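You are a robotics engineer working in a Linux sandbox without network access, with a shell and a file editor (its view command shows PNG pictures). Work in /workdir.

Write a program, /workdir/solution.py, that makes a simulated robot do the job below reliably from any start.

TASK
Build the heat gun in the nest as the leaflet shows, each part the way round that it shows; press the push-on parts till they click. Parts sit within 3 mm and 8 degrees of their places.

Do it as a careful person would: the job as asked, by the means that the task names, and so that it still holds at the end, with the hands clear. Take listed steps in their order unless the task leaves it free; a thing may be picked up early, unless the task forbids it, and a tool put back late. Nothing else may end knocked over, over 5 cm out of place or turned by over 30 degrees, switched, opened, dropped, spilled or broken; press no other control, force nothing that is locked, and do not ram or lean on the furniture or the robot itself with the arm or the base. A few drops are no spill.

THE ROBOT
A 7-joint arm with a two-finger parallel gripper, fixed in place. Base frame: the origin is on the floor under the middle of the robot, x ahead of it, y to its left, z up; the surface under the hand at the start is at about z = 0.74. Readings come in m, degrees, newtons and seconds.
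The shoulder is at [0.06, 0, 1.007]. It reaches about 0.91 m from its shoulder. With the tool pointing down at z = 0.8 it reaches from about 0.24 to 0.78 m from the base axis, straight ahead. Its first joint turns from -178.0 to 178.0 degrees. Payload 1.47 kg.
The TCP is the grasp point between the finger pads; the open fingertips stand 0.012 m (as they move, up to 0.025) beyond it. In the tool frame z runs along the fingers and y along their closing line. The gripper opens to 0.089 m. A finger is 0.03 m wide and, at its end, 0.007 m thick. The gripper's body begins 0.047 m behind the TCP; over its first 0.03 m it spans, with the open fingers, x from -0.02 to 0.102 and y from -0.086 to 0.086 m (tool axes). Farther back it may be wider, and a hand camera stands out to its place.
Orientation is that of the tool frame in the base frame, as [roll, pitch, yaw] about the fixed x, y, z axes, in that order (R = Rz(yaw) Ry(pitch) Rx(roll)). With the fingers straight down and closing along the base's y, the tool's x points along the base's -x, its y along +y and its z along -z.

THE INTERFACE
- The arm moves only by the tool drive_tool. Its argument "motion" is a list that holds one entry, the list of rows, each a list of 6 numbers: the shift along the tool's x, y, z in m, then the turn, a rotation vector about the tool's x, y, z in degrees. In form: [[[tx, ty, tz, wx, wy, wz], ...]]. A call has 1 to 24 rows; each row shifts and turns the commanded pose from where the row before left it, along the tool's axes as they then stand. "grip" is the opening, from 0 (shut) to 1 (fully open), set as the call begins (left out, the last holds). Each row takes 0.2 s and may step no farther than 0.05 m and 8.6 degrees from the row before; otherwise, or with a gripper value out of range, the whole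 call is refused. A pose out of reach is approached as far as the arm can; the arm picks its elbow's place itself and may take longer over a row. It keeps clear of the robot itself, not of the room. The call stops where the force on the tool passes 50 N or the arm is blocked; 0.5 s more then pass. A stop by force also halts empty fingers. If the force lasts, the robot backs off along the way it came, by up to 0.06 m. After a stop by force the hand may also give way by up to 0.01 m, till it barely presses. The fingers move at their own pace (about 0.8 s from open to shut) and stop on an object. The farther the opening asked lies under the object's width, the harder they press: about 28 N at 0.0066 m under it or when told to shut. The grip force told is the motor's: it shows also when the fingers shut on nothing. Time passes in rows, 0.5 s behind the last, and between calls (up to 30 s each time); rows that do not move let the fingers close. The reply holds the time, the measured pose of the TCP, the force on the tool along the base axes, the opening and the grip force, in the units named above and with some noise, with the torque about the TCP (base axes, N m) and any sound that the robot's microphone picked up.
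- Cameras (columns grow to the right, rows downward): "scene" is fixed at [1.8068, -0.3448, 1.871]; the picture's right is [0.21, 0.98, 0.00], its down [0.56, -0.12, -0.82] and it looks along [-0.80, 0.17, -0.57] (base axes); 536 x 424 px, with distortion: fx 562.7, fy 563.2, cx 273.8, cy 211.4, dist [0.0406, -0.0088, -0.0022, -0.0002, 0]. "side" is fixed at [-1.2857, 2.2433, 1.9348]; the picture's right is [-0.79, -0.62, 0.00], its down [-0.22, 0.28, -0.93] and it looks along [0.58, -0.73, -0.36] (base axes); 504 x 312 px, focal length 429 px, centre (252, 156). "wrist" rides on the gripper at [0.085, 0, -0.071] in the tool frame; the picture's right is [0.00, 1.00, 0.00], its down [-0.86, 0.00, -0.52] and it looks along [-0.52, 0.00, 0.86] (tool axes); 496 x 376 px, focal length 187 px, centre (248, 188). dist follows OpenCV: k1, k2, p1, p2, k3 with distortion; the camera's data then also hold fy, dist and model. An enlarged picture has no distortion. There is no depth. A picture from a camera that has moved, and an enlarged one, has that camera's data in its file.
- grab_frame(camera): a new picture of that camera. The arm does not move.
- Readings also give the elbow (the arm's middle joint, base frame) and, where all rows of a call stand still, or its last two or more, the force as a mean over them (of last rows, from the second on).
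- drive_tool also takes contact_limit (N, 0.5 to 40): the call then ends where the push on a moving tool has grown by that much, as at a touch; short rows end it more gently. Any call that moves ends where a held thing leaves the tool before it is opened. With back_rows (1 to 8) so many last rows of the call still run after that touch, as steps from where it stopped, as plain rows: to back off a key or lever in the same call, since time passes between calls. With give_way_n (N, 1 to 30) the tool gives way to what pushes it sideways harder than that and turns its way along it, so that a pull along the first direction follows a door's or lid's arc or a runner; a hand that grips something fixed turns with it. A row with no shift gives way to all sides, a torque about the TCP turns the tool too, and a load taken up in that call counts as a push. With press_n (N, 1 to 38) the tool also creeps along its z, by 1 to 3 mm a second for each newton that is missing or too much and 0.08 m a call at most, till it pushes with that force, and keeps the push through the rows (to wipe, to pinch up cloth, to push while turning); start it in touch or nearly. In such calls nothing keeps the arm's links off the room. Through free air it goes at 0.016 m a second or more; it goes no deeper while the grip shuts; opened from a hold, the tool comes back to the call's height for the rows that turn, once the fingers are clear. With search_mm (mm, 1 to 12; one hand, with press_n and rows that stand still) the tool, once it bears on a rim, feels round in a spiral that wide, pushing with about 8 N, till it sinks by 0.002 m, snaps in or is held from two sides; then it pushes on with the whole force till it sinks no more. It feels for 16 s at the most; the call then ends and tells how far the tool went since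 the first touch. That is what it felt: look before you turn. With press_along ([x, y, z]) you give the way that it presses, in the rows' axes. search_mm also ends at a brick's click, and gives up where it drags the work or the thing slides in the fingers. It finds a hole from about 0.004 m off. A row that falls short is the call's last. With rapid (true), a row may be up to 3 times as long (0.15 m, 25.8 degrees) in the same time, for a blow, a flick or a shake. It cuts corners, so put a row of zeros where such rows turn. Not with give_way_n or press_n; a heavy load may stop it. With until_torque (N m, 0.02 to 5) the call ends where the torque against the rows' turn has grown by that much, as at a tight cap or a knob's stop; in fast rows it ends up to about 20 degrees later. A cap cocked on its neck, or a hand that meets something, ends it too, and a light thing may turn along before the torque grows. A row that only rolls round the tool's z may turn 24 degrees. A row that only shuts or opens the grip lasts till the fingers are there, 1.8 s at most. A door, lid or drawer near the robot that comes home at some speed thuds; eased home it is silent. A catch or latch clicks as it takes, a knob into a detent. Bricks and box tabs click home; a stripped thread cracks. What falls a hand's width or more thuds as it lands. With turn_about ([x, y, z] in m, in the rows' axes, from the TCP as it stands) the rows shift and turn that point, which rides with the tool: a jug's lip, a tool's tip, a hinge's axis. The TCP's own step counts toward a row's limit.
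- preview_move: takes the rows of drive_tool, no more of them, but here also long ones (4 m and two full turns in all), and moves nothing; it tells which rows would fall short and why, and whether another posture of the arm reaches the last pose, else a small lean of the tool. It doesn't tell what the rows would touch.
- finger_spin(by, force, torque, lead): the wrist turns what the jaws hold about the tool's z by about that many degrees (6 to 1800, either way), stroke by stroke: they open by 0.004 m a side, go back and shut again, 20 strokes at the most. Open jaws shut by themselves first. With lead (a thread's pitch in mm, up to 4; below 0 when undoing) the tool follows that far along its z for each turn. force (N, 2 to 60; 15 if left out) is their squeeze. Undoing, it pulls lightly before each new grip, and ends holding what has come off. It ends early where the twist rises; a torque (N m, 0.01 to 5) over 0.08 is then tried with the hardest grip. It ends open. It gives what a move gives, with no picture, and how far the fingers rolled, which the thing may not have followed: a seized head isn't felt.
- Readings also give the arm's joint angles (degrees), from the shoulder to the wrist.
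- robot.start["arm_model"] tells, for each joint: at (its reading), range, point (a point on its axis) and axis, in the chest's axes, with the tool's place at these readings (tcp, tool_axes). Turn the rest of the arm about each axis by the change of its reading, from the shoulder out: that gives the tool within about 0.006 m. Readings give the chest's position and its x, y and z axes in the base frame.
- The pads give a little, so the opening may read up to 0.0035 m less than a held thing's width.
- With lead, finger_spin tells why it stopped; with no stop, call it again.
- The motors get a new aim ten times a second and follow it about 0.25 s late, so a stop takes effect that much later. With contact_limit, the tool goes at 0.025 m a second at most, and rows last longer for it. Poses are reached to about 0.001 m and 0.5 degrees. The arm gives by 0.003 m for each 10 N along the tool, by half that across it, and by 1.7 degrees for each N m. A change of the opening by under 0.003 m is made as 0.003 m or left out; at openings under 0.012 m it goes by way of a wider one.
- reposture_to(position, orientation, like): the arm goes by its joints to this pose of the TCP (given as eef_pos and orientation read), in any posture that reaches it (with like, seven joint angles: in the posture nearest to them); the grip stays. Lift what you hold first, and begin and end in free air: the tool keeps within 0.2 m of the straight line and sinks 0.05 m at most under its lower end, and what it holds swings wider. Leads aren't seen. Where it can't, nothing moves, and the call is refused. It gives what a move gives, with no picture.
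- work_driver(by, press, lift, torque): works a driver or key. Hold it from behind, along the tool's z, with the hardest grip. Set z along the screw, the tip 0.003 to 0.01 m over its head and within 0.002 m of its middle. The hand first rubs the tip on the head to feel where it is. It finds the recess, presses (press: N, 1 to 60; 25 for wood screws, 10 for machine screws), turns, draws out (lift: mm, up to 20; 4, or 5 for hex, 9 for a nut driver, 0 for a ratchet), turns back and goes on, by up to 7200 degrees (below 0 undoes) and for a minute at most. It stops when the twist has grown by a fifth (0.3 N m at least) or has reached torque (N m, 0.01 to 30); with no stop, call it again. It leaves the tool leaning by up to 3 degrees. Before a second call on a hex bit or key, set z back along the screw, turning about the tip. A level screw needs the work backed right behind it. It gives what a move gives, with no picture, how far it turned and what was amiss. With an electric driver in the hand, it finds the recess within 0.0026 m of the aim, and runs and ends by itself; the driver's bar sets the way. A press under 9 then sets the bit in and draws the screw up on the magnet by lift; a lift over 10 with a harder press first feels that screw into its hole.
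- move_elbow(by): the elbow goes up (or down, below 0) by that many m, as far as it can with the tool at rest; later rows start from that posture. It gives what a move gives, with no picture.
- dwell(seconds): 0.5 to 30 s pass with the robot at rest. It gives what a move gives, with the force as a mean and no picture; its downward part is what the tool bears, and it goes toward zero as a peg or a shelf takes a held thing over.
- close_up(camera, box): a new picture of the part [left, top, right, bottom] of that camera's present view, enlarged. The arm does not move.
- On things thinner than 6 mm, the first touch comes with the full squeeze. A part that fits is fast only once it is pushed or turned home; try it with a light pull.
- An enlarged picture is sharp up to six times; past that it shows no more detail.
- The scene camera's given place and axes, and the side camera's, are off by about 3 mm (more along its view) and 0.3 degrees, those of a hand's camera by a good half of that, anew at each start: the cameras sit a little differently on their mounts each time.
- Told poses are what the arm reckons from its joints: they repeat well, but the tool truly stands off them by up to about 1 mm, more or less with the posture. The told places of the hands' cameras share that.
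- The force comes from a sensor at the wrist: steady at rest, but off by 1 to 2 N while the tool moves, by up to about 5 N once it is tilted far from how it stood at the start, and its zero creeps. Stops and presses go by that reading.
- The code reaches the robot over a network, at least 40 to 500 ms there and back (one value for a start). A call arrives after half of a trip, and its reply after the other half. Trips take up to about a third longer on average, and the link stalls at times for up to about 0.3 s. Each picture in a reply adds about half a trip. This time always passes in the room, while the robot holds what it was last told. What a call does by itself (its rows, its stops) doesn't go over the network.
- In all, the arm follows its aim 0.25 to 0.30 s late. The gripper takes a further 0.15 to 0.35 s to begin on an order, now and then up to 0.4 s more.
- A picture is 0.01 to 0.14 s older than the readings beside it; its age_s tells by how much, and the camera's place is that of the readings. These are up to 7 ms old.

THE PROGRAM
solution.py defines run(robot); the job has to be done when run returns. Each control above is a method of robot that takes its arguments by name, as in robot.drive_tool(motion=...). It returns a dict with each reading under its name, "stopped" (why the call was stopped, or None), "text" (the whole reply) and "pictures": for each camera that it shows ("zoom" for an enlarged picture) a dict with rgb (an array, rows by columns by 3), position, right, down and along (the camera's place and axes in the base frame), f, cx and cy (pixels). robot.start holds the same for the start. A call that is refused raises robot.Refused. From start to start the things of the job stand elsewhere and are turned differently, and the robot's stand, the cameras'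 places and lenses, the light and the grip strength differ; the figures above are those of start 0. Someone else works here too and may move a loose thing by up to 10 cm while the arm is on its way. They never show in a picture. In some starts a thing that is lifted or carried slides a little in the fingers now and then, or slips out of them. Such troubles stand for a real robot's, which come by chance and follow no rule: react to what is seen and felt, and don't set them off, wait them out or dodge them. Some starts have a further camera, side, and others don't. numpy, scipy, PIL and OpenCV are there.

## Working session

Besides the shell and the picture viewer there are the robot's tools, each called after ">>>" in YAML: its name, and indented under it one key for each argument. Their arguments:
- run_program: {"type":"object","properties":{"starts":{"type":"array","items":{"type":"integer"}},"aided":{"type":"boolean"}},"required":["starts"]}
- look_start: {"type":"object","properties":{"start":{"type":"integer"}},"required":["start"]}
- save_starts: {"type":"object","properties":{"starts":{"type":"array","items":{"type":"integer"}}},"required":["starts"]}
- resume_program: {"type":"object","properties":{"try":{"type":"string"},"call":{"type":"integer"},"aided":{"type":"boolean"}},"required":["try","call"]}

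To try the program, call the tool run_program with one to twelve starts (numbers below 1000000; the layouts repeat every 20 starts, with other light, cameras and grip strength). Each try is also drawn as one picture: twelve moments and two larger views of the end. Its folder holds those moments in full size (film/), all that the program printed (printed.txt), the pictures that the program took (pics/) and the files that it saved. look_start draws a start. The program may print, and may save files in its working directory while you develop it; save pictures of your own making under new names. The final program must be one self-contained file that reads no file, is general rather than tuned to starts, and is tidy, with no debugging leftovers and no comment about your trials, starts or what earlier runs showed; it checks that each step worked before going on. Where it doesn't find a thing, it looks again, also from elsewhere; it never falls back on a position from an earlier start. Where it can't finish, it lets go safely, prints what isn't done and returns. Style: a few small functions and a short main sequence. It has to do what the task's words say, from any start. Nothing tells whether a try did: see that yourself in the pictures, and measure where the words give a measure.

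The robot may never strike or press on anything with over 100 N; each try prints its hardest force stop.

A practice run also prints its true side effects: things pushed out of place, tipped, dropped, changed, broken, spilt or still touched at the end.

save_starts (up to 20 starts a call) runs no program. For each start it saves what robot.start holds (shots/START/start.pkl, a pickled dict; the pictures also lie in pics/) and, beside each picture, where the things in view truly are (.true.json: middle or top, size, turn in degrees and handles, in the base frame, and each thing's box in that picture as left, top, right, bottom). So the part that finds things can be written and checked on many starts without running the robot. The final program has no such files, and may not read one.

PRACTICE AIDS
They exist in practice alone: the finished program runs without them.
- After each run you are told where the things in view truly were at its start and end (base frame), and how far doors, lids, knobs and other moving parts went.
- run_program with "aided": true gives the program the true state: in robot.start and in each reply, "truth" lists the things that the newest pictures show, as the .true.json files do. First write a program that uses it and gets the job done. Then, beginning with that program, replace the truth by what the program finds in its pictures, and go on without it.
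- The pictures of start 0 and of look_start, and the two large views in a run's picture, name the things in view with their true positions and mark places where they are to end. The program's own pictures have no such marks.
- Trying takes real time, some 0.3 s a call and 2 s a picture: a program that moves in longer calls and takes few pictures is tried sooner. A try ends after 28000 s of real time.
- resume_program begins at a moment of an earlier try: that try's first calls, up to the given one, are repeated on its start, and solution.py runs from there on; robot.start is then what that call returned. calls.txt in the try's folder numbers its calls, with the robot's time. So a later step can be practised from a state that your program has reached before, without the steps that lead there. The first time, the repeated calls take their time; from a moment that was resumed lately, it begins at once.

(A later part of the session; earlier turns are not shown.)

View /workdir/v/a.png

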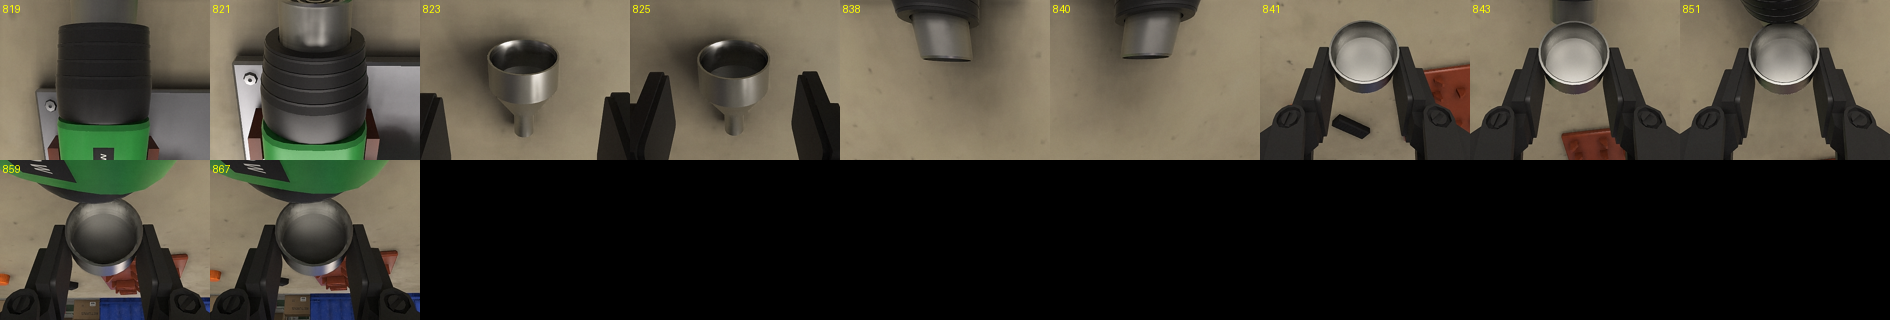

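```bash
cd /workdir; wc -l src/*.py; ls
```

```text
  151 src/a_geometry.py
  227 src/b_models.py
  350 src/c_vision.py
  171 src/d_planning.py
  140 src/e_arm.py
  264 src/f_finding.py
  398 src/g_building.py
 1701 total
__pycache__
dev
ph15
ph15b
pics
runs
shots
solution.py
src
start0
sv
v
```

```bash
cd /workdir; cat src/g_building.py
```

```text
# ---------------------------------------------------------------- building

SEARCH = [(0, 0), (0.8, 0), (-0.8, 0), (0, 0.7), (0, -0.7), (1.6, 0), (-1.6, 0), (1.1, 1.2), (-1.1, 1.2), (-1.1, -1.2), (1.1, -1.2)]


def measure_hold(bench):
    """Measures how the load sits in the fingers, and tells how far it has moved in them. Most likely it slides up or down."""
    arm, part = bench.arm, bench.arm.load
    view = arm.view(apply(arm.tool @ arm.held, part.shape.centre), 2 * part.shape.radius + 15)
    tool = view.fingers[1]
    upright = tool @ swing(Z, -tool[2, :3] * [1, 0, 1])
    T, _ = locate(part.shape, tool @ arm.held, [view], (0.35, 0.2, 0.9, 0.5, 2, 0.5), (2, 0.5, 5, 1, 10, 1), bench.known(), upright)
    arm.held, before = inv(tool) @ T, arm.held
    return norm((arm.held - before) @ np.r_[part.shape.centre, 1])


def sight(bench, thing, goal, point, size, gap=None, sides=(0,), least=0.8 * SURE):
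    """Measures a thing from overhead, on the way to a pose of the load (or of the bare tool), and again from there."""
    arm, views = bench.arm, []
    for side in sides:
        tool = goal @ inv(arm.held)
        aside = bench.raised(pose(*side * tool[:3, 1] - 75 * unit(tool[:3, 0] * [1, 1, 0])) @ tool)
        bench.travel(aside if strain(aside, arm.shoulder) < np.inf and bench.leaflet_room(aside) > 15 else bench.raised(tool), gap)
        views.append(arm.view(point, size))
    if arm.load:
        measure_hold(bench)
    bench.travel(goal @ inv(arm.held))
    if len(sides) == 1:
        views.append(arm.view(point, size))
    guess, slack, loose = thing.pose, (3, 3, 1, 0.5, 0.5, 5), (8, 8, 1, 0.5, 0.5, 10)
    if thing.seated and thing.large:
        x, y, _, _, _, yaw = unpose(inv(bench.nest.pose) @ guess)
        guess, slack, loose = bench.nest.pose @ pose(x, y, rz=yaw), (1.5, 1.5, 0.4, 0.25, 0.25, 1), (5, 5, 2, 2, 2, 3)
    elif thing.seated:
        slack, loose = (1.5, 1.5, 1, 1, 1, 1), (5,) * 6
    T, _ = locate(thing.shape, guess, views, slack, loose, bench.known(), bench.nest.pose)
    views = [view for view in views if edge_count(thing.shape, T, [view], bench.known()) > 15] or views
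    if max(match(view, thing.shape, T, bench.known()) for view in (views if thing.seated else views[-1:])) < least:
        raise Lost(thing)
    return T


def take(bench, part, move):
    """Looks at the part once more, and takes it up as planned."""
    arm, part.pose = bench.arm, move.source
    gap = open_gap(move.width, move.spread)
    rise = apply(part.pose, part.shape.corners)[:, 2].max() - apply(part.pose @ move.grasp, hand(gap))[:, 2].min()
    part.pose = sight(bench, part, pose(z=rise + 12) @ part.pose @ move.grasp, part.centre, 2 * part.shape.radius + 15, gap)
    tool = part.pose @ move.grasp
    arm.settle(pose(z=rise + 2) @ tool, Z)
    arm.line(tool, 3, contact_limit=6)
    if norm(arm.tool[:3, 3] - tool[:3, 3]) > 2.5:
        raise Trouble("the fingers met something")
    x, _, z, _, ry, _ = unpose(inv(arm.tool) @ tool)
    arm.grip(0)
    if not -4 < arm.gap - move.width < 1.5:
        raise Trouble("the grip missed")
    arm.load, arm.held = part, pose(x, 0, z, 0, ry, 0) @ inv(move.grasp)
    part.origin, part.seated, part.clicked = part.pose, False, False
    if part.push is not None:
        arm.pushed = part
        draw_off(bench, part)


def draw_off(bench, part):
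    """Pulls the load straight off its base if it is part way on."""
    way, rest = way_in(bench, part), apply(bench.seat(part), part.shape.centre) - part.centre
    if norm(np.cross(rest, way)) < 12 and -5 < rest @ way < part.depth:
        bench.arm.line(pose(*(rest @ way - part.depth - 2) * way) @ bench.arm.aim, 3, contact_limit=15)


def let_go(bench, spread):
    arm, part = bench.arm, bench.arm.load
    part.pose, arm.load, arm.held = arm.tool @ arm.held, None, pose()
    arm.grip(open_gap(arm.gap, spread))


def lay_down(bench, goal):
    """Stands the load on the table or in the rack."""
    arm, part = bench.arm, bench.arm.load
    bench.travel(pose(z=35) @ goal @ inv(arm.held))
    measure_hold(bench)
    tool = goal @ inv(arm.held)
    for limit in 2.5, 5:
        if arm.tool[2, 3] > tool[2, 3] + 2:
            arm.line(pose(z=-1.5) @ tool, 3, contact_limit=limit)
    let_go(bench, 5.5)
    part.pose = goal


def way_in(bench, part):
    return bench.nest.pose[:3, :3] @ (-Z if part.push is None else part.push)


def entry(bench, part, turn, back):
    """The tool's pose that holds the load so far before its seat."""
    return pose(*-back * way_in(bench, part)) @ bench.seat(part) @ turn @ inv(bench.arm.held)


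def line_up(bench, part, turn):
    """Brings the load over the place where it enters, and measures its base and the hold there."""
    arm, base, way = bench.arm, bench.things[part.base], way_in(bench, part)
    above = pose(z=6 if way[2] < -0.5 else 45) @ entry(bench, part, turn, part.depth + 2) @ arm.held
    if part.base == "heater":
        seen = sight(bench, base, above, apply(base.pose, 105 * Z), 75, sides=(60, -60))
    elif part.name == "upper half":
        bench.travel(above @ inv(arm.held))
        seen = base.pose
    else:
        seen = sight(bench, base, above, apply(bench.seat(part), part.shape.centre) + 12 * way, max(120 if part.push is None else 75, 2 * part.shape.radius))
    bench.shift(base, seen)
    measure_hold(bench)


def lack(bench, part, turn):
    """How far the load still has to go to its seat."""
    return way_in(bench, part) @ (entry(bench, part, turn, 0) - bench.arm.tool)[:3, 3]


def offsets(bench, part):
    """Small shifts across the way in, to be tried in turn: first along the line of sight, where the eye is least sure."""
    way = way_in(bench, part)
    side = unit(np.cross(way, bench.arm.tool[:3, :3] @ (apply(bench.arm.held, part.shape.centre) - CAMERA)))
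    return [pose(*a * np.cross(side, way) + b * side) for a, b in SEARCH]


def press_on(bench, part):
    """Presses the load onto its seat. True if it has clicked, or rests there and needs a harder push than the grip can give."""
    with suppress(Lost):
        bench.arm.press_home(way_in(bench, part), (10, 18) if part.large else (10, 20, 30, 38))
        return part.clicked or part.large or part.push[2] and measure_hold(bench) > 1.5
    return True


def insert(bench, part, turn, short):
    """Brings the load to `short` of its seat, or presses it on; where it catches, tries again a little aside."""
    arm, way = bench.arm, way_in(bench, part)
    for aside in offsets(bench, part):
        arm.settle(aside @ entry(bench, part, turn, part.depth + 2), way)
        arm.line(aside @ entry(bench, part, turn, short - 0.7), 1.5, contact_limit=5)
        if part.push is None and lack(bench, part, turn) < max(short + 2.5, 5.5):
            return
        if part.push is not None and lack(bench, part, turn) < min(7.5, 0.3 * part.depth + 3.5):
            if press_on(bench, part):
                return
        arm.line(aside @ entry(bench, part, turn, part.depth + 3), 3)
        measure_hold(bench)
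    raise Trouble(f"the {part.name} does not go in")


def follow_motor(bench):
    """Measures how far the motor, and with it the housing, has been pushed along."""
    motor, housing = bench.things["motor"], bench.things["lower half"]
    view = bench.arm.view(motor.centre, 70)
    T, _ = locate(motor.shape, motor.pose, [view], (3, 1, 0.2, 0.1, 0.1, 1), (8, 1.5, 0.2, 0.1, 0.1, 2), bench.known(), bench.nest.pose)
    bench.shift(housing, T @ inv(motor.pose) @ housing.pose)
    motor.pose = T


def thread_wheel(bench, wheel, turn):
    """Slides the wheel onto the shaft. The light housing gives way rather than pushes back, so the eye tells how far it is on."""
    arm, way = bench.arm, way_in(bench, wheel)
    for aside in offsets(bench, wheel):
        arm.line(entry(bench, wheel, turn, wheel.depth + 3), 3)
        follow_motor(bench)
        measure_hold(bench)
        aside, rest = pose(z=0.3) @ aside, wheel.depth + 1
        arm.settle(aside @ entry(bench, wheel, turn, rest), way)
        for attempt in range(5):
            start, goal = (aside @ entry(bench, wheel, turn, back) for back in (rest, max(rest - 6, 1)))
            stir = 1.1 * (attempt == 1 and rest > wheel.depth - 3)
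            rows = between(start, goal, 0.8 - 0.45 * stir)
            arm.follow([pose(*stir * (np.cos(0.7 * i) * Z + np.sin(0.7 * i) * np.cross(way, Z))) @ T for i, T in enumerate(rows)], contact_limit=3)
            follow_motor(bench)
            rest, before = lack(bench, wheel, turn), rest
            if rest < 2.8:
                return
            if attempt and rest > before - 1.5:
                break
        arm.line(aside @ entry(bench, wheel, turn, wheel.depth + 3), 2)
        line_up(bench, wheel, turn)
    raise Trouble("the wheel does not go on")


def squeeze_wheel(bench):
    """Presses the wheel home with one finger on its hub and the other behind the vane ring."""
    arm, housing = bench.arm, bench.things["lower half"]
    grasp = min([pose(63.7, 0, 21.2, ry=-10) @ pose(rz=side) @ DOWN for side in (90, -90)], key=lambda T: strain(housing.pose @ T, arm.shoulder))
    bench.shift(housing, sight(bench, housing, housing.pose @ grasp @ pose(z=-35), apply(housing.pose, [70, 0, 0]), 130, 78.8))
    for along in 0, -1.2, 1.2:
        tool = housing.pose @ pose(along) @ grasp
        arm.settle(tool @ pose(z=-28), Z)
        arm.line(tool, 2, contact_limit=5)
        if arm.tool[2, 3] < tool[2, 3] + 4:
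            arm.grip(0)
            arm.press_home(housing.pose[:3, 0], (4, 10, 18, 26, 34))
            arm.grip(78.8)
            break
    arm.line(arm.aim @ pose(z=-30), 3)
    true_up(bench)


def press_down(bench, part):
    """Presses a part home with the shut fingertips."""
    arm, top = bench.arm, apply(part.pose, (95, 0, 29) if part.large else part.shape.middle * 2)
    tool = from_posture(top + finger_tip(0) * Z, (0, 0, 0), arm.shoulder)
    bench.travel(pose(z=15) @ tool, 0.1)
    arm.line(pose(z=-3) @ tool, 1.5, contact_limit=5)
    arm.press_home(-Z, (20, 30, 38))


def true_up(bench):
    """Measures the housing, and slides it back to its place in the nest if it has been pushed out of it."""
    arm, housing, lid = bench.arm, bench.things["lower half"], bench.things["upper half"]
    grasp = min([pose(43, 0, -6, rz=side) @ DOWN @ pose(z=-finger_tip(58)) for side in (0, 180)], key=lambda T: strain(bench.nest.pose @ T, arm.shoulder))
    for allowed in 1, 1.2, 1.5, 2.2:
        bench.shift(housing, sight(bench, lid if lid.seated else housing, pose(z=45) @ housing.pose @ grasp, apply(housing.pose, [70, -20, 0]), 170, 72))
        x, y, z, _, _, yaw = unpose(inv(bench.nest.pose) @ housing.pose)
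        if max(abs(x), abs(y), abs(y + 3 * yaw), z - 1) < allowed:
            return
        arm.line(housing.pose @ grasp, 4, contact_limit=6)
        arm.grip(55)
        arm.line(bench.nest.pose @ grasp, 1, contact_limit=8)
        arm.grip(66)
        bench.shift(housing, bench.nest.pose)
    raise Trouble("the housing does not sit in the nest")


def plan_seating(bench, part):
    goal, way = bench.seat(part), way_in(bench, part)
    path = [-back * way for back in (part.depth / 2, part.depth + 2)] if abs(way[2]) < 0.5 else []
    return plan_move(part, [goal @ T for T in part.alike], bench.relief(part.centre, part), bench.relief(goal[:3, 3], part),
                     bench.arm.shoulder, path, 6 * (part.push is None))


def ways_to_lay(part, keeping):
    """Ways to lay a part down, each as a cost, poses and yaws: righted, on another side, or, at the cost `keeping`, just turned round."""
    def repeats(rest):
        return sum(max(part.tilt(before, part.pose), part.tilt(after, rest)) < 20 for before, after in part.laid)

    same = min([part.pose @ U for U in part.alike], key=lambda T: round(abs(T[2, 1]), 1))
    ways = [(keeping + 10 * repeats(same), [settled(part.shape, same)], range(120, 241, 30))]
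    for rest, tilt in product(part.rests, (0, 15, 25, 35)):
        way_off = part.tilt(rest, part.seat)
        gain = part.tilt(same, part.seat) - way_off
        if gain > 25 or part.turns == 1 and gain > -15 and part.tilt(rest, same) > 30:
            cost = 3 + way_off / 45 + tilt / 15 + 13 * (gain < 25) + 10 * repeats(rest)
            ways.append((cost, tipped(part.shape, rest, tilt), range(0, 360, 30)))
    return sorted(ways, key=lambda way: way[0])


def plan_turning(bench, part, keeping):
    """The best move that lays the part on a free spot."""
    here, shoulder, best = bench.relief(part.centre, part), bench.arm.shoulder, NO_MOVE
    for spot in islice(bench.free_spots(part), 2):
        there, swept = bench.relief(spot, part), bearing(spot - shoulder) - bearing(part.centre - shoulder)
        for cost, poses, yaws in ways_to_lay(part, keeping):
            move = plan_move(part, [pose(*spot, rz=swept + yaw) @ T for T in poses for yaw in yaws], here, there, shoulder)
            if move.merit - cost > best.merit:
                best = move._replace(merit=move.merit - cost)
            if best.merit > 0:
                return best
    return best


def lay_anew(bench, part, move):
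    if move is NO_MOVE:
        raise Trouble(f"the {part.name} can't be taken up")
    take(bench, part, move)
    lay_down(bench, move.goal)
    part.pose = pose(*part.centre[:2], bench.table) @ settled(part.shape, part.pose)
    part.laid.append((part.origin, part.pose))


def clear_muzzle(bench):
    """Moves aside the small parts that the gun's front end would come to hang over."""
    planes = MUZZLE_ROOM.faces[0] @ inv(bench.nest.pose)
    for part in bench.parts:
        if not part.seated and part.name not in RACK_PLACES and (planes @ np.r_[part.centre, 1]).max() < part.shape.radius < 50:
            lay_anew(bench, part, plan_turning(bench, part, 0))


def build_in(bench, part):
    """Carries a part to its seat, or, if no grasp does that well, lays it down another way."""
    if part.name == "heater":
        clear_muzzle(bench)
    if part.name == "upper half" and norm(part.centre - bench.nest.centre) > 120:
        true_up(bench)
    move = plan_seating(bench, part)
    turning = plan_turning(bench, part, 10 if part.origin is None else 24) if move.merit < 1 else NO_MOVE
    if turning.merit >= move.merit:
        return lay_anew(bench, part, turning)
    take(bench, part, move)
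    turn, part.laid = inv(bench.seat(part)) @ move.goal, []
    line_up(bench, part, turn)
    if part.name == "fan wheel":
        thread_wheel(bench, part, turn)
    else:
        insert(bench, part, turn, move.short)
    let_go(bench, 2.2)
    part.seated = True
    bench.shift(part, bench.seat(part))


def drive_home(bench, part):
    """Presses a push-on part that has not clicked yet."""
    bench.arm.pushed = part
    if part.name == "fan wheel":
        squeeze_wheel(bench)
    elif part.push[2]:
        press_down(bench, part)


def check_seat(bench, part):
    """Looks whether a part sits in its place, and in doubt again from all sides. If it does not, it counts as loose again."""
    if part.large and part.done:
        return true_up(bench)
    tool = from_posture(part.centre, (0, 0, bench.arm.twist_posture()[2].clip(-150, 150)), bench.arm.shoulder)
    tool[2, 3] = bench.nest.pose[2, 3] + 80
    T, within = None, 3 + 3 * part.clicked
    with suppress(Lost):
        T = sight(bench, part, tool, part.centre, 2 * part.shape.radius + 15, FULL_GAP, least=1.3 * SURE)
    if T is None or not bench.sits(part, T, within):
        if part.done:
            true_up(bench)
        T = bench.examine(part, part.centre, 15, part.pose)
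    if T is None:
        raise Lost(part)
    if not bench.sits(part, T, within + 1) or not (part.done or part.name == "fan wheel"):
        part.pose, part.seated = T, False


def recover(bench, trouble, part):
    """Frees the hand after a mishap, and finds again what was lost."""
    arm, lost = bench.arm, getattr(trouble, "thing", part)
    hints = []
    if arm.load is lost and isinstance(trouble, Lost):
        hints = [lost.origin]
        let_go(bench, 0)
    elif arm.load:
        lay_down(bench, arm.load.origin)
    else:
        arm.grip(open_gap(arm.gap, 2.2))
    arm.line(bench.raised(arm.aim))
    bench.find_again(lost, hints)


def fit_part(bench, part):
    """Builds a part in unless it is in already, checks it, and starts over after a mishap. An earlier part may be the cause."""
    trouble, earlier = None, bench.parts[:bench.parts.index(part)]
    for attempt in range(14):
        try:
            if trouble:
                recover(bench, trouble, part)
            trouble = None
            for other in earlier:
                if not other.done or attempt == 3 and part in bench.inner:
                    fit_part(bench, other)
            bench.straighten()
            if not part.seated:
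                build_in(bench, part)
            if part.seated and not part.done:
                drive_home(bench, part)
            if part.seated:
                check_seat(bench, part)
            if part.done:
                return
        except Trouble as mishap:
            print(f"Mishap with the {part.name}: {mishap}.")
            trouble = mishap
    raise Hopeless(f"the {part.name} could not be fitted")


def stand_clear(bench):
    """Puts down whatever is in the hand, and lifts the hand away."""
    arm = bench.arm
    with suppress(Trouble):
        if arm.load:
            lay_down(bench, arm.load.origin)
    with suppress(Trouble):
        if arm.load:
            arm.line(pose(z=-300) @ arm.aim, 5, contact_limit=4)
            let_go(bench, 5)
        arm.line(pose(z=40) @ bench.raised(arm.aim))


def run(robot):
    bench = Bench(Arm(robot))
    try:
        bench.survey()
        for part in 2 * bench.inner + 2 * bench.outer:  # each second round looks the work over
            fit_part(bench, part)
    except (Hopeless, Trouble) as reason:
        print(f"Stopped: {reason}. Not fitted:", ", ".join(part.name for part in bench.parts if not part.done))
    finally:
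        stand_clear(bench)
```

```bash
cd /workdir; cat src/d_planning.py src/e_arm.py
```

```text
# ---------------------------------------------------------------- planning

DOWN = pose(rx=180)
MARGINS = np.array([0.5, 1, 2, 4, 7])
Move = namedtuple("Move", "merit source grasp width spread goal short")
NO_MOVE = Move(-np.inf, *[None] * 6)


def skeleton(solid, step):
    """Points along a convex solid's edges."""
    return np.r_[solid, [edge[0] for edge in hull_edges(ConvexHull(solid), step)]]


FINGER = np.r_[np.concatenate([skeleton(solid, step) for solid, step in zip(finger_solids(0)[::2], (3, 2.2, 4, 9))]) - finger_tip(0) * Z,
               grid(np.linspace(-8, 8, 5), (10.5,), (-8.3,))]
BODY = np.r_[grid(np.linspace(-22, 22, 7), np.linspace(-52, 52, 11), (-44,)),
             skeleton(np.r_[box(-22, 22, -52, 52, -50, -44), box(-36, 36, -58, 58, -120, -110)], 20),
             skeleton(lathe((48, -110), (52, -290), sides=8), 30), skeleton(box(68, 112, -20, 20, -108, -58), 12),
             skeleton(box(30, 80, -9, 9, -125, -85), 20), skeleton(box(-57, -30, -17, 17, -121, -79), 10),
             skeleton(box(-10, 10, -56, 56, -178, -155), 20)]


def hand(gap):
    """Points on the hand at an opening, in the tool's frame."""
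    return np.concatenate([*paired(FINGER + [0, gap / 2, finger_tip(gap)]), BODY])


def open_gap(width, spread):
    return max(width + 2 * spread, 12.6)


class Relief:
    """A height map of the things around a place, in layers that are widened by each of MARGINS."""
    CELL, SIZE = 0.5, 1200

    def __init__(self, place, floor, things):
        self.corner = place[:2] - self.CELL * self.SIZE / 2
        height, self.layers = np.full((self.SIZE, self.SIZE), floor, np.float32), []
        for shape, T in things:
            for solid, planes in zip(placed(T, *shape.solids), shape.faces):
                self.add(height, solid, planes @ inv(T))
        for cells in np.diff(np.r_[0, MARGINS]) / self.CELL:
            height = cv2.dilate(height, cv2.getStructuringElement(cv2.MORPH_ELLIPSE, (2 * int(cells) + 1,) * 2))
            self.layers.append(height)

    def add(self, height, solid, planes):
        cells = np.clip((solid[:, :2] - self.corner) / self.CELL + 0.5, 0, self.SIZE - 1).astype(int)
        (i0, j0), (i1, j1) = cells.min(0), cells.max(0) + 1
        x, y = self.corner[0] + self.CELL * np.arange(i0, i1)[:, None], self.corner[1] + self.CELL * np.arange(j0, j1)
        top, bottom = np.inf, -np.inf
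        for a, b, c, d in planes:
            if c > -1e-4:
                top = np.minimum(top, -(a * x + b * y + d) / max(c, 1e-4))
            else:
                bottom = np.maximum(bottom, -(a * x + b * y + d) / c)
        height[i0:i1, j0:j1] = np.maximum(height[i0:i1, j0:j1], np.where(top >= bottom, top, 0))

    def overlap(self, tool, points, shifts=np.zeros((1, 3))):
        """How deep the tool's points sink into each layer (columns), for each shift along the tool's axes (rows)."""
        points, shifts = apply(tool, points), shifts @ tool[:3, :3].T
        points = points[points[:, 2] + shifts[:, 2].min() < self.layers[-1][::4, ::4].max() + 5]
        if not len(points):
            return np.full((len(shifts), len(MARGINS)), -5.0)
        cells = ((points[:, 1::-1] - self.corner[::-1]) / self.CELL).astype(np.float32) + (shifts[:, None, 1::-1] / self.CELL).astype(np.float32)
        heights = [(sample(layer, cells, cv2.INTER_NEAREST) - points[:, 2].astype(np.float32)).max(1) for layer in self.layers]
        return np.transpose(heights) - shifts[:, 2:]


def posture(tool, shoulder):
    """The tool's lean (two rotation-vector parts) and its twist, both seen from the shoulder's bearing."""
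    local = pose(rz=-bearing(tool[:3, 3] - shoulder)) @ tool @ DOWN
    (xx, yx, zx), (xy, yy, zy), (_, _, zz) = local[:3, :3]
    lean = np.degrees(np.arctan2(np.hypot(zx, zy), zz)) / (np.hypot(zx, zy) + 1e-12)
    return np.array([-zy * lean, zx * lean, bearing((xx + yy, xy - yx))])


def from_posture(place, lean_and_twist, shoulder):
    rx, ry, twist = lean_and_twist
    return pose(*place, rz=bearing(place - shoulder)) @ pose(rx=rx, ry=ry) @ pose(rz=twist) @ DOWN


def strain(tool, shoulder):
    """How awkward a tool pose is for the arm; infinite if it is out of reach or the wrist would flip there."""
    along, flange = tool[:3, 2], apply(tool, [0, 0, -247]) - shoulder
    out = unit(flange * [1, 1, 0])
    ahead = unit(out - (out @ along) * along)
    wrist = flange - 76 * ahead
    stretch = norm(wrist)
    if along[2] > -0.42 or stretch > 642 or wrist @ out < 85:
        return np.inf
    pitch = np.arcsin(wrist[2] / stretch) - np.arccos((351 ** 2 + stretch ** 2 - 298 ** 2) / (2 * 351 * stretch)) - 0.22
    bend = (np.cos(pitch) * out + np.sin(pitch) * Z) @ ahead
    sideways, outward, twist = posture(tool, shoulder)
    if bend < 0.12 or abs(twist) > 168 - 0.9 * abs(sideways):
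        return np.inf
    return 0.06 * np.hypot(sideways, outward) + 0.003 * abs(twist) + 0.001 * max(0, stretch - 595) ** 2 + 4 * max(0, 0.45 - bend)


def pinches(part, width, turned, patch):
    """The shifts that bring a tool, turned like this, over a hold's faces, and how well each would hold."""
    points, centre, tip = apply(inv(turned), patch), apply(inv(turned), part.shape.centre), finger_tip(width)
    x, z = points[:, 0], points[:, 2]
    reach = (np.ptp(x) + 22) // 4
    shifts = grid(x.mean() + 2 * np.arange(-reach, reach + 1), (0,), z.min() - tip + np.r_[3:18:1.0, 18:32:2.0])
    across, behind = 15 - np.abs(x - shifts[:, :1]), tip - 1.5 + shifts[:, 2:] - z
    depth = np.minimum(np.minimum(across, behind), np.minimum(37 - behind, (across + behind - 2) * 0.7))
    touch = (depth > 0.3) / np.maximum((depth > 0.3).sum(1, keepdims=True), 1)
    middle = touch @ points
    span = np.sqrt(12 * np.maximum(touch @ (points ** 2).sum(1) - (middle ** 2).sum(1), 0))
    depth = depth.max(1)
    quality = (np.minimum(depth, 10) - 3 * np.maximum(3 - depth, 0) + 0.3 * np.minimum(span, 22)
               - 0.04 * norm(middle - centre, axis=1) - 0.03 * np.abs(middle[:, 0] - shifts[:, 0]))
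    return shifts[depth > 1.5], quality[depth > 1.5]


def pick_cost(relief, own, tool, width, shifts):
    """For each shift, the cost of closing the fingers there, and how far they can stand off the part before."""
    shut, spreads, costs = relief.overlap(tool, hand(width), shifts), np.array([6, 2.5]), []
    for spread in spreads:
        opened = hand(open_gap(width, spread))
        clear = (np.maximum(shut, relief.overlap(tool, opened, shifts)) < -1.2) & (own.overlap(tool, opened, shifts)[:, 1:2] < -0.8)
        costs.append(np.where(clear, 5 / MARGINS + 3 / spread, np.inf).min(1))
    return np.min(costs, 0), spreads[np.argmin(costs, 0)]


def release_cost(relief, tool, width, shifts, path, drop):
    """For each shift, the cost of coming in by the path and letting go at most `drop` higher, and how much higher."""
    states = [(tool, open_gap(width, 2)), (tool, width), *[(pose(*offset) @ tool, width) for offset in path]]
    short = np.maximum(np.max([relief.overlap(T, hand(gap), shifts) for T, gap in states], axis=0) + 0.8, 0)
    costs = np.where(short <= drop, 0.7 * short + 2.5 / MARGINS, np.inf)
    return costs.min(1), short[np.arange(len(short)), costs.argmin(1)]


def plan_move(part, goals, here, there, shoulder, path=(), drop=0):
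    """The best grasp that takes a part from where it is to one of the goals, given the reliefs at both ends."""
    def options(poses, tool, slant):
        costs = [(strain(T @ tool, shoulder) + 8 * abs(T[2] @ tool[:, 1]), i) for i, T in enumerate(poses)
                 if T[2] @ tool[:, 2] < -0.42 and abs(T[2] @ tool[:, 1]) < slant]
        return [(cost, poses[i]) for cost, i in sorted(costs) if cost < np.inf]

    own, best = Relief(part.centre, 0, [(part.shape, part.pose)]), NO_MOVE
    sources, ways = [part.pose @ T for T in part.alike], []
    for (width, frame, patch), tilt, flip in product(part.holds, range(0, 360, 10), (0, 180)):
        turned = frame @ pose(ry=tilt) @ pose(rz=flip)
        middle = turned @ pose(*apply(inv(turned) @ frame, patch.mean(0)))
        ends = options(goals, middle, 0.3)
        starts = ends and options(sources, middle, 0.5)
        if starts:
            ways.append((starts[0][0] + ends[0][0], width, turned, apply(frame, patch), starts, ends))
    for rank, (_, width, turned, patch, starts, ends) in enumerate(sorted(ways, key=lambda way: way[0])):
        if best.width and rank > 30:
            break
        shifts, quality = pinches(part, width, turned, patch)
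        level = min([source @ turned for source in sources], key=lambda tool: abs(tool[2, 1]) + tool[2, 2] / 9)
        quality[own.overlap(level, hand(width + 3), shifts)[:, 0] > -0.8] = -np.inf
        for (end, goal), (start, source) in product(ends[:3], starts[::len(starts) // 13 + 1]):
            keep = np.flatnonzero(quality - start - end - 2 > best.merit)
            if len(keep):
                cost, short = release_cost(there, goal @ turned, width, shifts[keep], path, drop)
                merit = quality[keep] - start - end - cost
                good = merit - 1.5 > best.merit
                keep, merit, short = keep[good], merit[good], short[good]
            if len(keep):
                cost, spread = pick_cost(here, own, source @ turned, width, shifts[keep])
                i = np.argmax(merit - cost)
                move = Move(merit[i] - cost[i], source, turned @ pose(*shifts[keep[i]]), width, spread[i], goal, short[i])
                if move.merit > best.merit and max(strain(pose(z=z) @ T @ move.grasp, shoulder) for T in (source, goal) for z in (0, 110)) < np.inf:
                    best = move
    return best


# ---------------------------------------------------------------- the arm

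CAMERA = np.array([85, 0, -72])
FULL_GAP = 88.8


class Trouble(Exception):
    """A step did not go as planned."""


class Hopeless(Exception):
    """The job can't be finished."""


class Lost(Trouble):
    """A thing is not where it was thought to be."""

    def __init__(self, thing, how="is not where it was"):
        super().__init__(f"the {thing.name} {how}")
        self.thing = thing


def between(a, b, step):
    """Poses on the straight way from a to b, b included."""
    move = unpose(inv(a) @ b)
    count = int(max(norm(move[:3]) / step, norm(move[3:]) / 7.5)) + 1
    return [a @ pose(*move * (i + 1) / count) for i in range(count)]


class Arm:
    """The robot's controls in terms of poses.

    load: the part in the fingers. held: its pose in the tool's frame. pushed: the push-on part that was handled last.
    """

    def __init__(self, robot):
        self.robot, self.reply, self.lens = robot, robot.start, robot.start["pictures"]["wrist"]
        self.shoulder = np.multiply(robot.start["chest position"], 1000) + 60 * X
        self.aim, self.camera = self.tool, inv(self.tool) @ camera_pose(self.lens)
        self.mount, self.wood, self.load, self.held, self.pushed = pose(), None, None, pose(), None

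    @property
    def tool(self):
        turn = Rotation.from_euler("xyz", self.reply["orientation"], degrees=True)
        return pose(*np.multiply(self.reply["eef_pos"], 1000), *turn.as_rotvec(degrees=True))

    @property
    def gap(self):
        return 1000 * self.reply["finger_gap"]

    @property
    def force(self):
        return np.array(self.reply["contact_force"])

    def twist_posture(self):
        """The present posture, its twist counted the way round that the wrist is wound."""
        rx, ry, twist = posture(self.tool, self.shoulder)
        wound = abs(twist) > 140 and twist * self.reply["joint angles"][6] > 0
        return np.array([rx, ry, twist - 360 * np.sign(twist) * wound])

    def listen(self):
        """A click or snap tells that the pushed part has gone home, a pop that it has come off again."""
        click, snap, pop = map(self.reply["text"].rfind, ("click", "snap", "pop"))
        if self.pushed and max(click, snap) != pop:
            self.pushed.clicked = max(click, snap) > pop

    def drive(self, poses, **options):
        """One call through the poses. The commanded pose is tracked, and drawn toward the measured one."""
        way = [self.aim, *poses]
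        rows = [(unpose(inv(a) @ b) / [1000, 1000, 1000, 1, 1, 1]).tolist() for a, b in zip(way, way[1:])]
        try:
            self.reply = self.robot.drive_tool(motion=[rows], **options)
        except self.robot.Refused as refusal:
            raise Trouble(f"a move was refused: {refusal}") from None
        self.listen()
        off = unpose(inv(way[-1]) @ self.tool)
        if self.reply["stopped"] or norm(self.force) < 4:
            self.aim = way[-1] @ pose(*off * (1 if self.reply["stopped"] or norm(off) > 2 else 0.35))
        else:
            self.aim = way[-1]
        if self.load and ("left the tool" in self.reply["text"] or self.gap < 1.5):
            raise Lost(self.load, "has left the fingers")
        return not self.reply["stopped"] and not ("out of reach" in self.reply["text"] and norm(off) > 3)

    def follow(self, poses, **options):
        """Drives the tool through the poses; False if it was stopped on the way."""
        return all(self.drive(poses[i:i + 24], **options) for i in range(0, len(poses), 24))

    def line(self, goal, step=40, **options):
        return self.follow(between(self.aim, goal, step), **options)

    def settle(self, goal, way):
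        """Goes to a pose, and comes in again while the tool stands too far off it across the way."""
        self.line(goal, 3)
        for side in X, Y, -X, -Y:
            if norm(np.cross(apply(goal, 25 * Z) - apply(self.tool, 25 * Z), way)) < 0.4:
                break
            self.follow([pose(*1.5 * np.cross(way, side + Z) - 1.5 * way) @ goal, pose(*-way) @ goal, goal])

    def press(self, way, force, **options):
        """Pushes along a direction with a force."""
        self.drive([self.aim] * 4, press_n=force, press_along=(way @ self.tool[:3, :3]).tolist(), **options)
        self.aim = self.tool

    def press_home(self, way, forces):
        """Pushes harder and harder till a click is heard, then eases off. As the arm gives outward, a downward push aims inward."""
        way = unit(way + 0.45 * way[2] * unit((self.tool[:3, 3] - self.shoulder) * [1, 1, 0]))
        for force in forces:
            if not self.pushed.clicked:
                self.press(way, force)
        if not self.pushed.clicked and max(forces) > 30:
            self.line(pose(*4 * way) @ self.aim, 0.4, contact_limit=5)
        self.press(way, 1)

    def unwind(self):
        """Brings the upper arm, which winds up over many moves, back to its middle. The tool has to hang free and straight."""
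        joints = self.reply["joint angles"]
        like = [bearing(self.tool[:3, 3] - self.shoulder), 0, 0, joints[3], 0, joints[5], 0]
        with suppress(self.robot.Refused):
            self.reply = self.robot.reposture_to(position=self.reply["eef_pos"], orientation=self.reply["orientation"], like=like)
        self.aim = self.tool

    def grip(self, gap):
        self.drive([self.aim], grip=min(1, float(gap) / FULL_GAP))

    def view(self, point=None, size=None):
        """A picture, enlarged to `size` around a point if one is given."""
        frame, centre = np.array(self.lens["rgb"].shape[1::-1]), np.array([self.lens["cx"], self.lens["cy"]])
        half = frame / 2
        if point is not None:
            q = apply(inv(self.tool @ self.camera), point)
            half = half * np.clip(self.lens["f"] * size * norm(q) / q[2] ** 2 / frame[1], 1 / 6, 1)
            centre = centre + self.lens["f"] * q[:2] / q[2]
        centre = np.clip(centre, half, frame - half)
        picture = self.robot.close_up(camera="wrist", box=[*map(float, centre - half), *map(float, centre + half)])["pictures"]["zoom"]
        tool = camera_pose(picture) @ inv(self.camera)
        load = [(self.load.shape, tool @ self.held)] if self.load else []
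        return View(picture, self.mount, self.wood, (finger_shape(round(self.gap, 1)), tool), *load)
```

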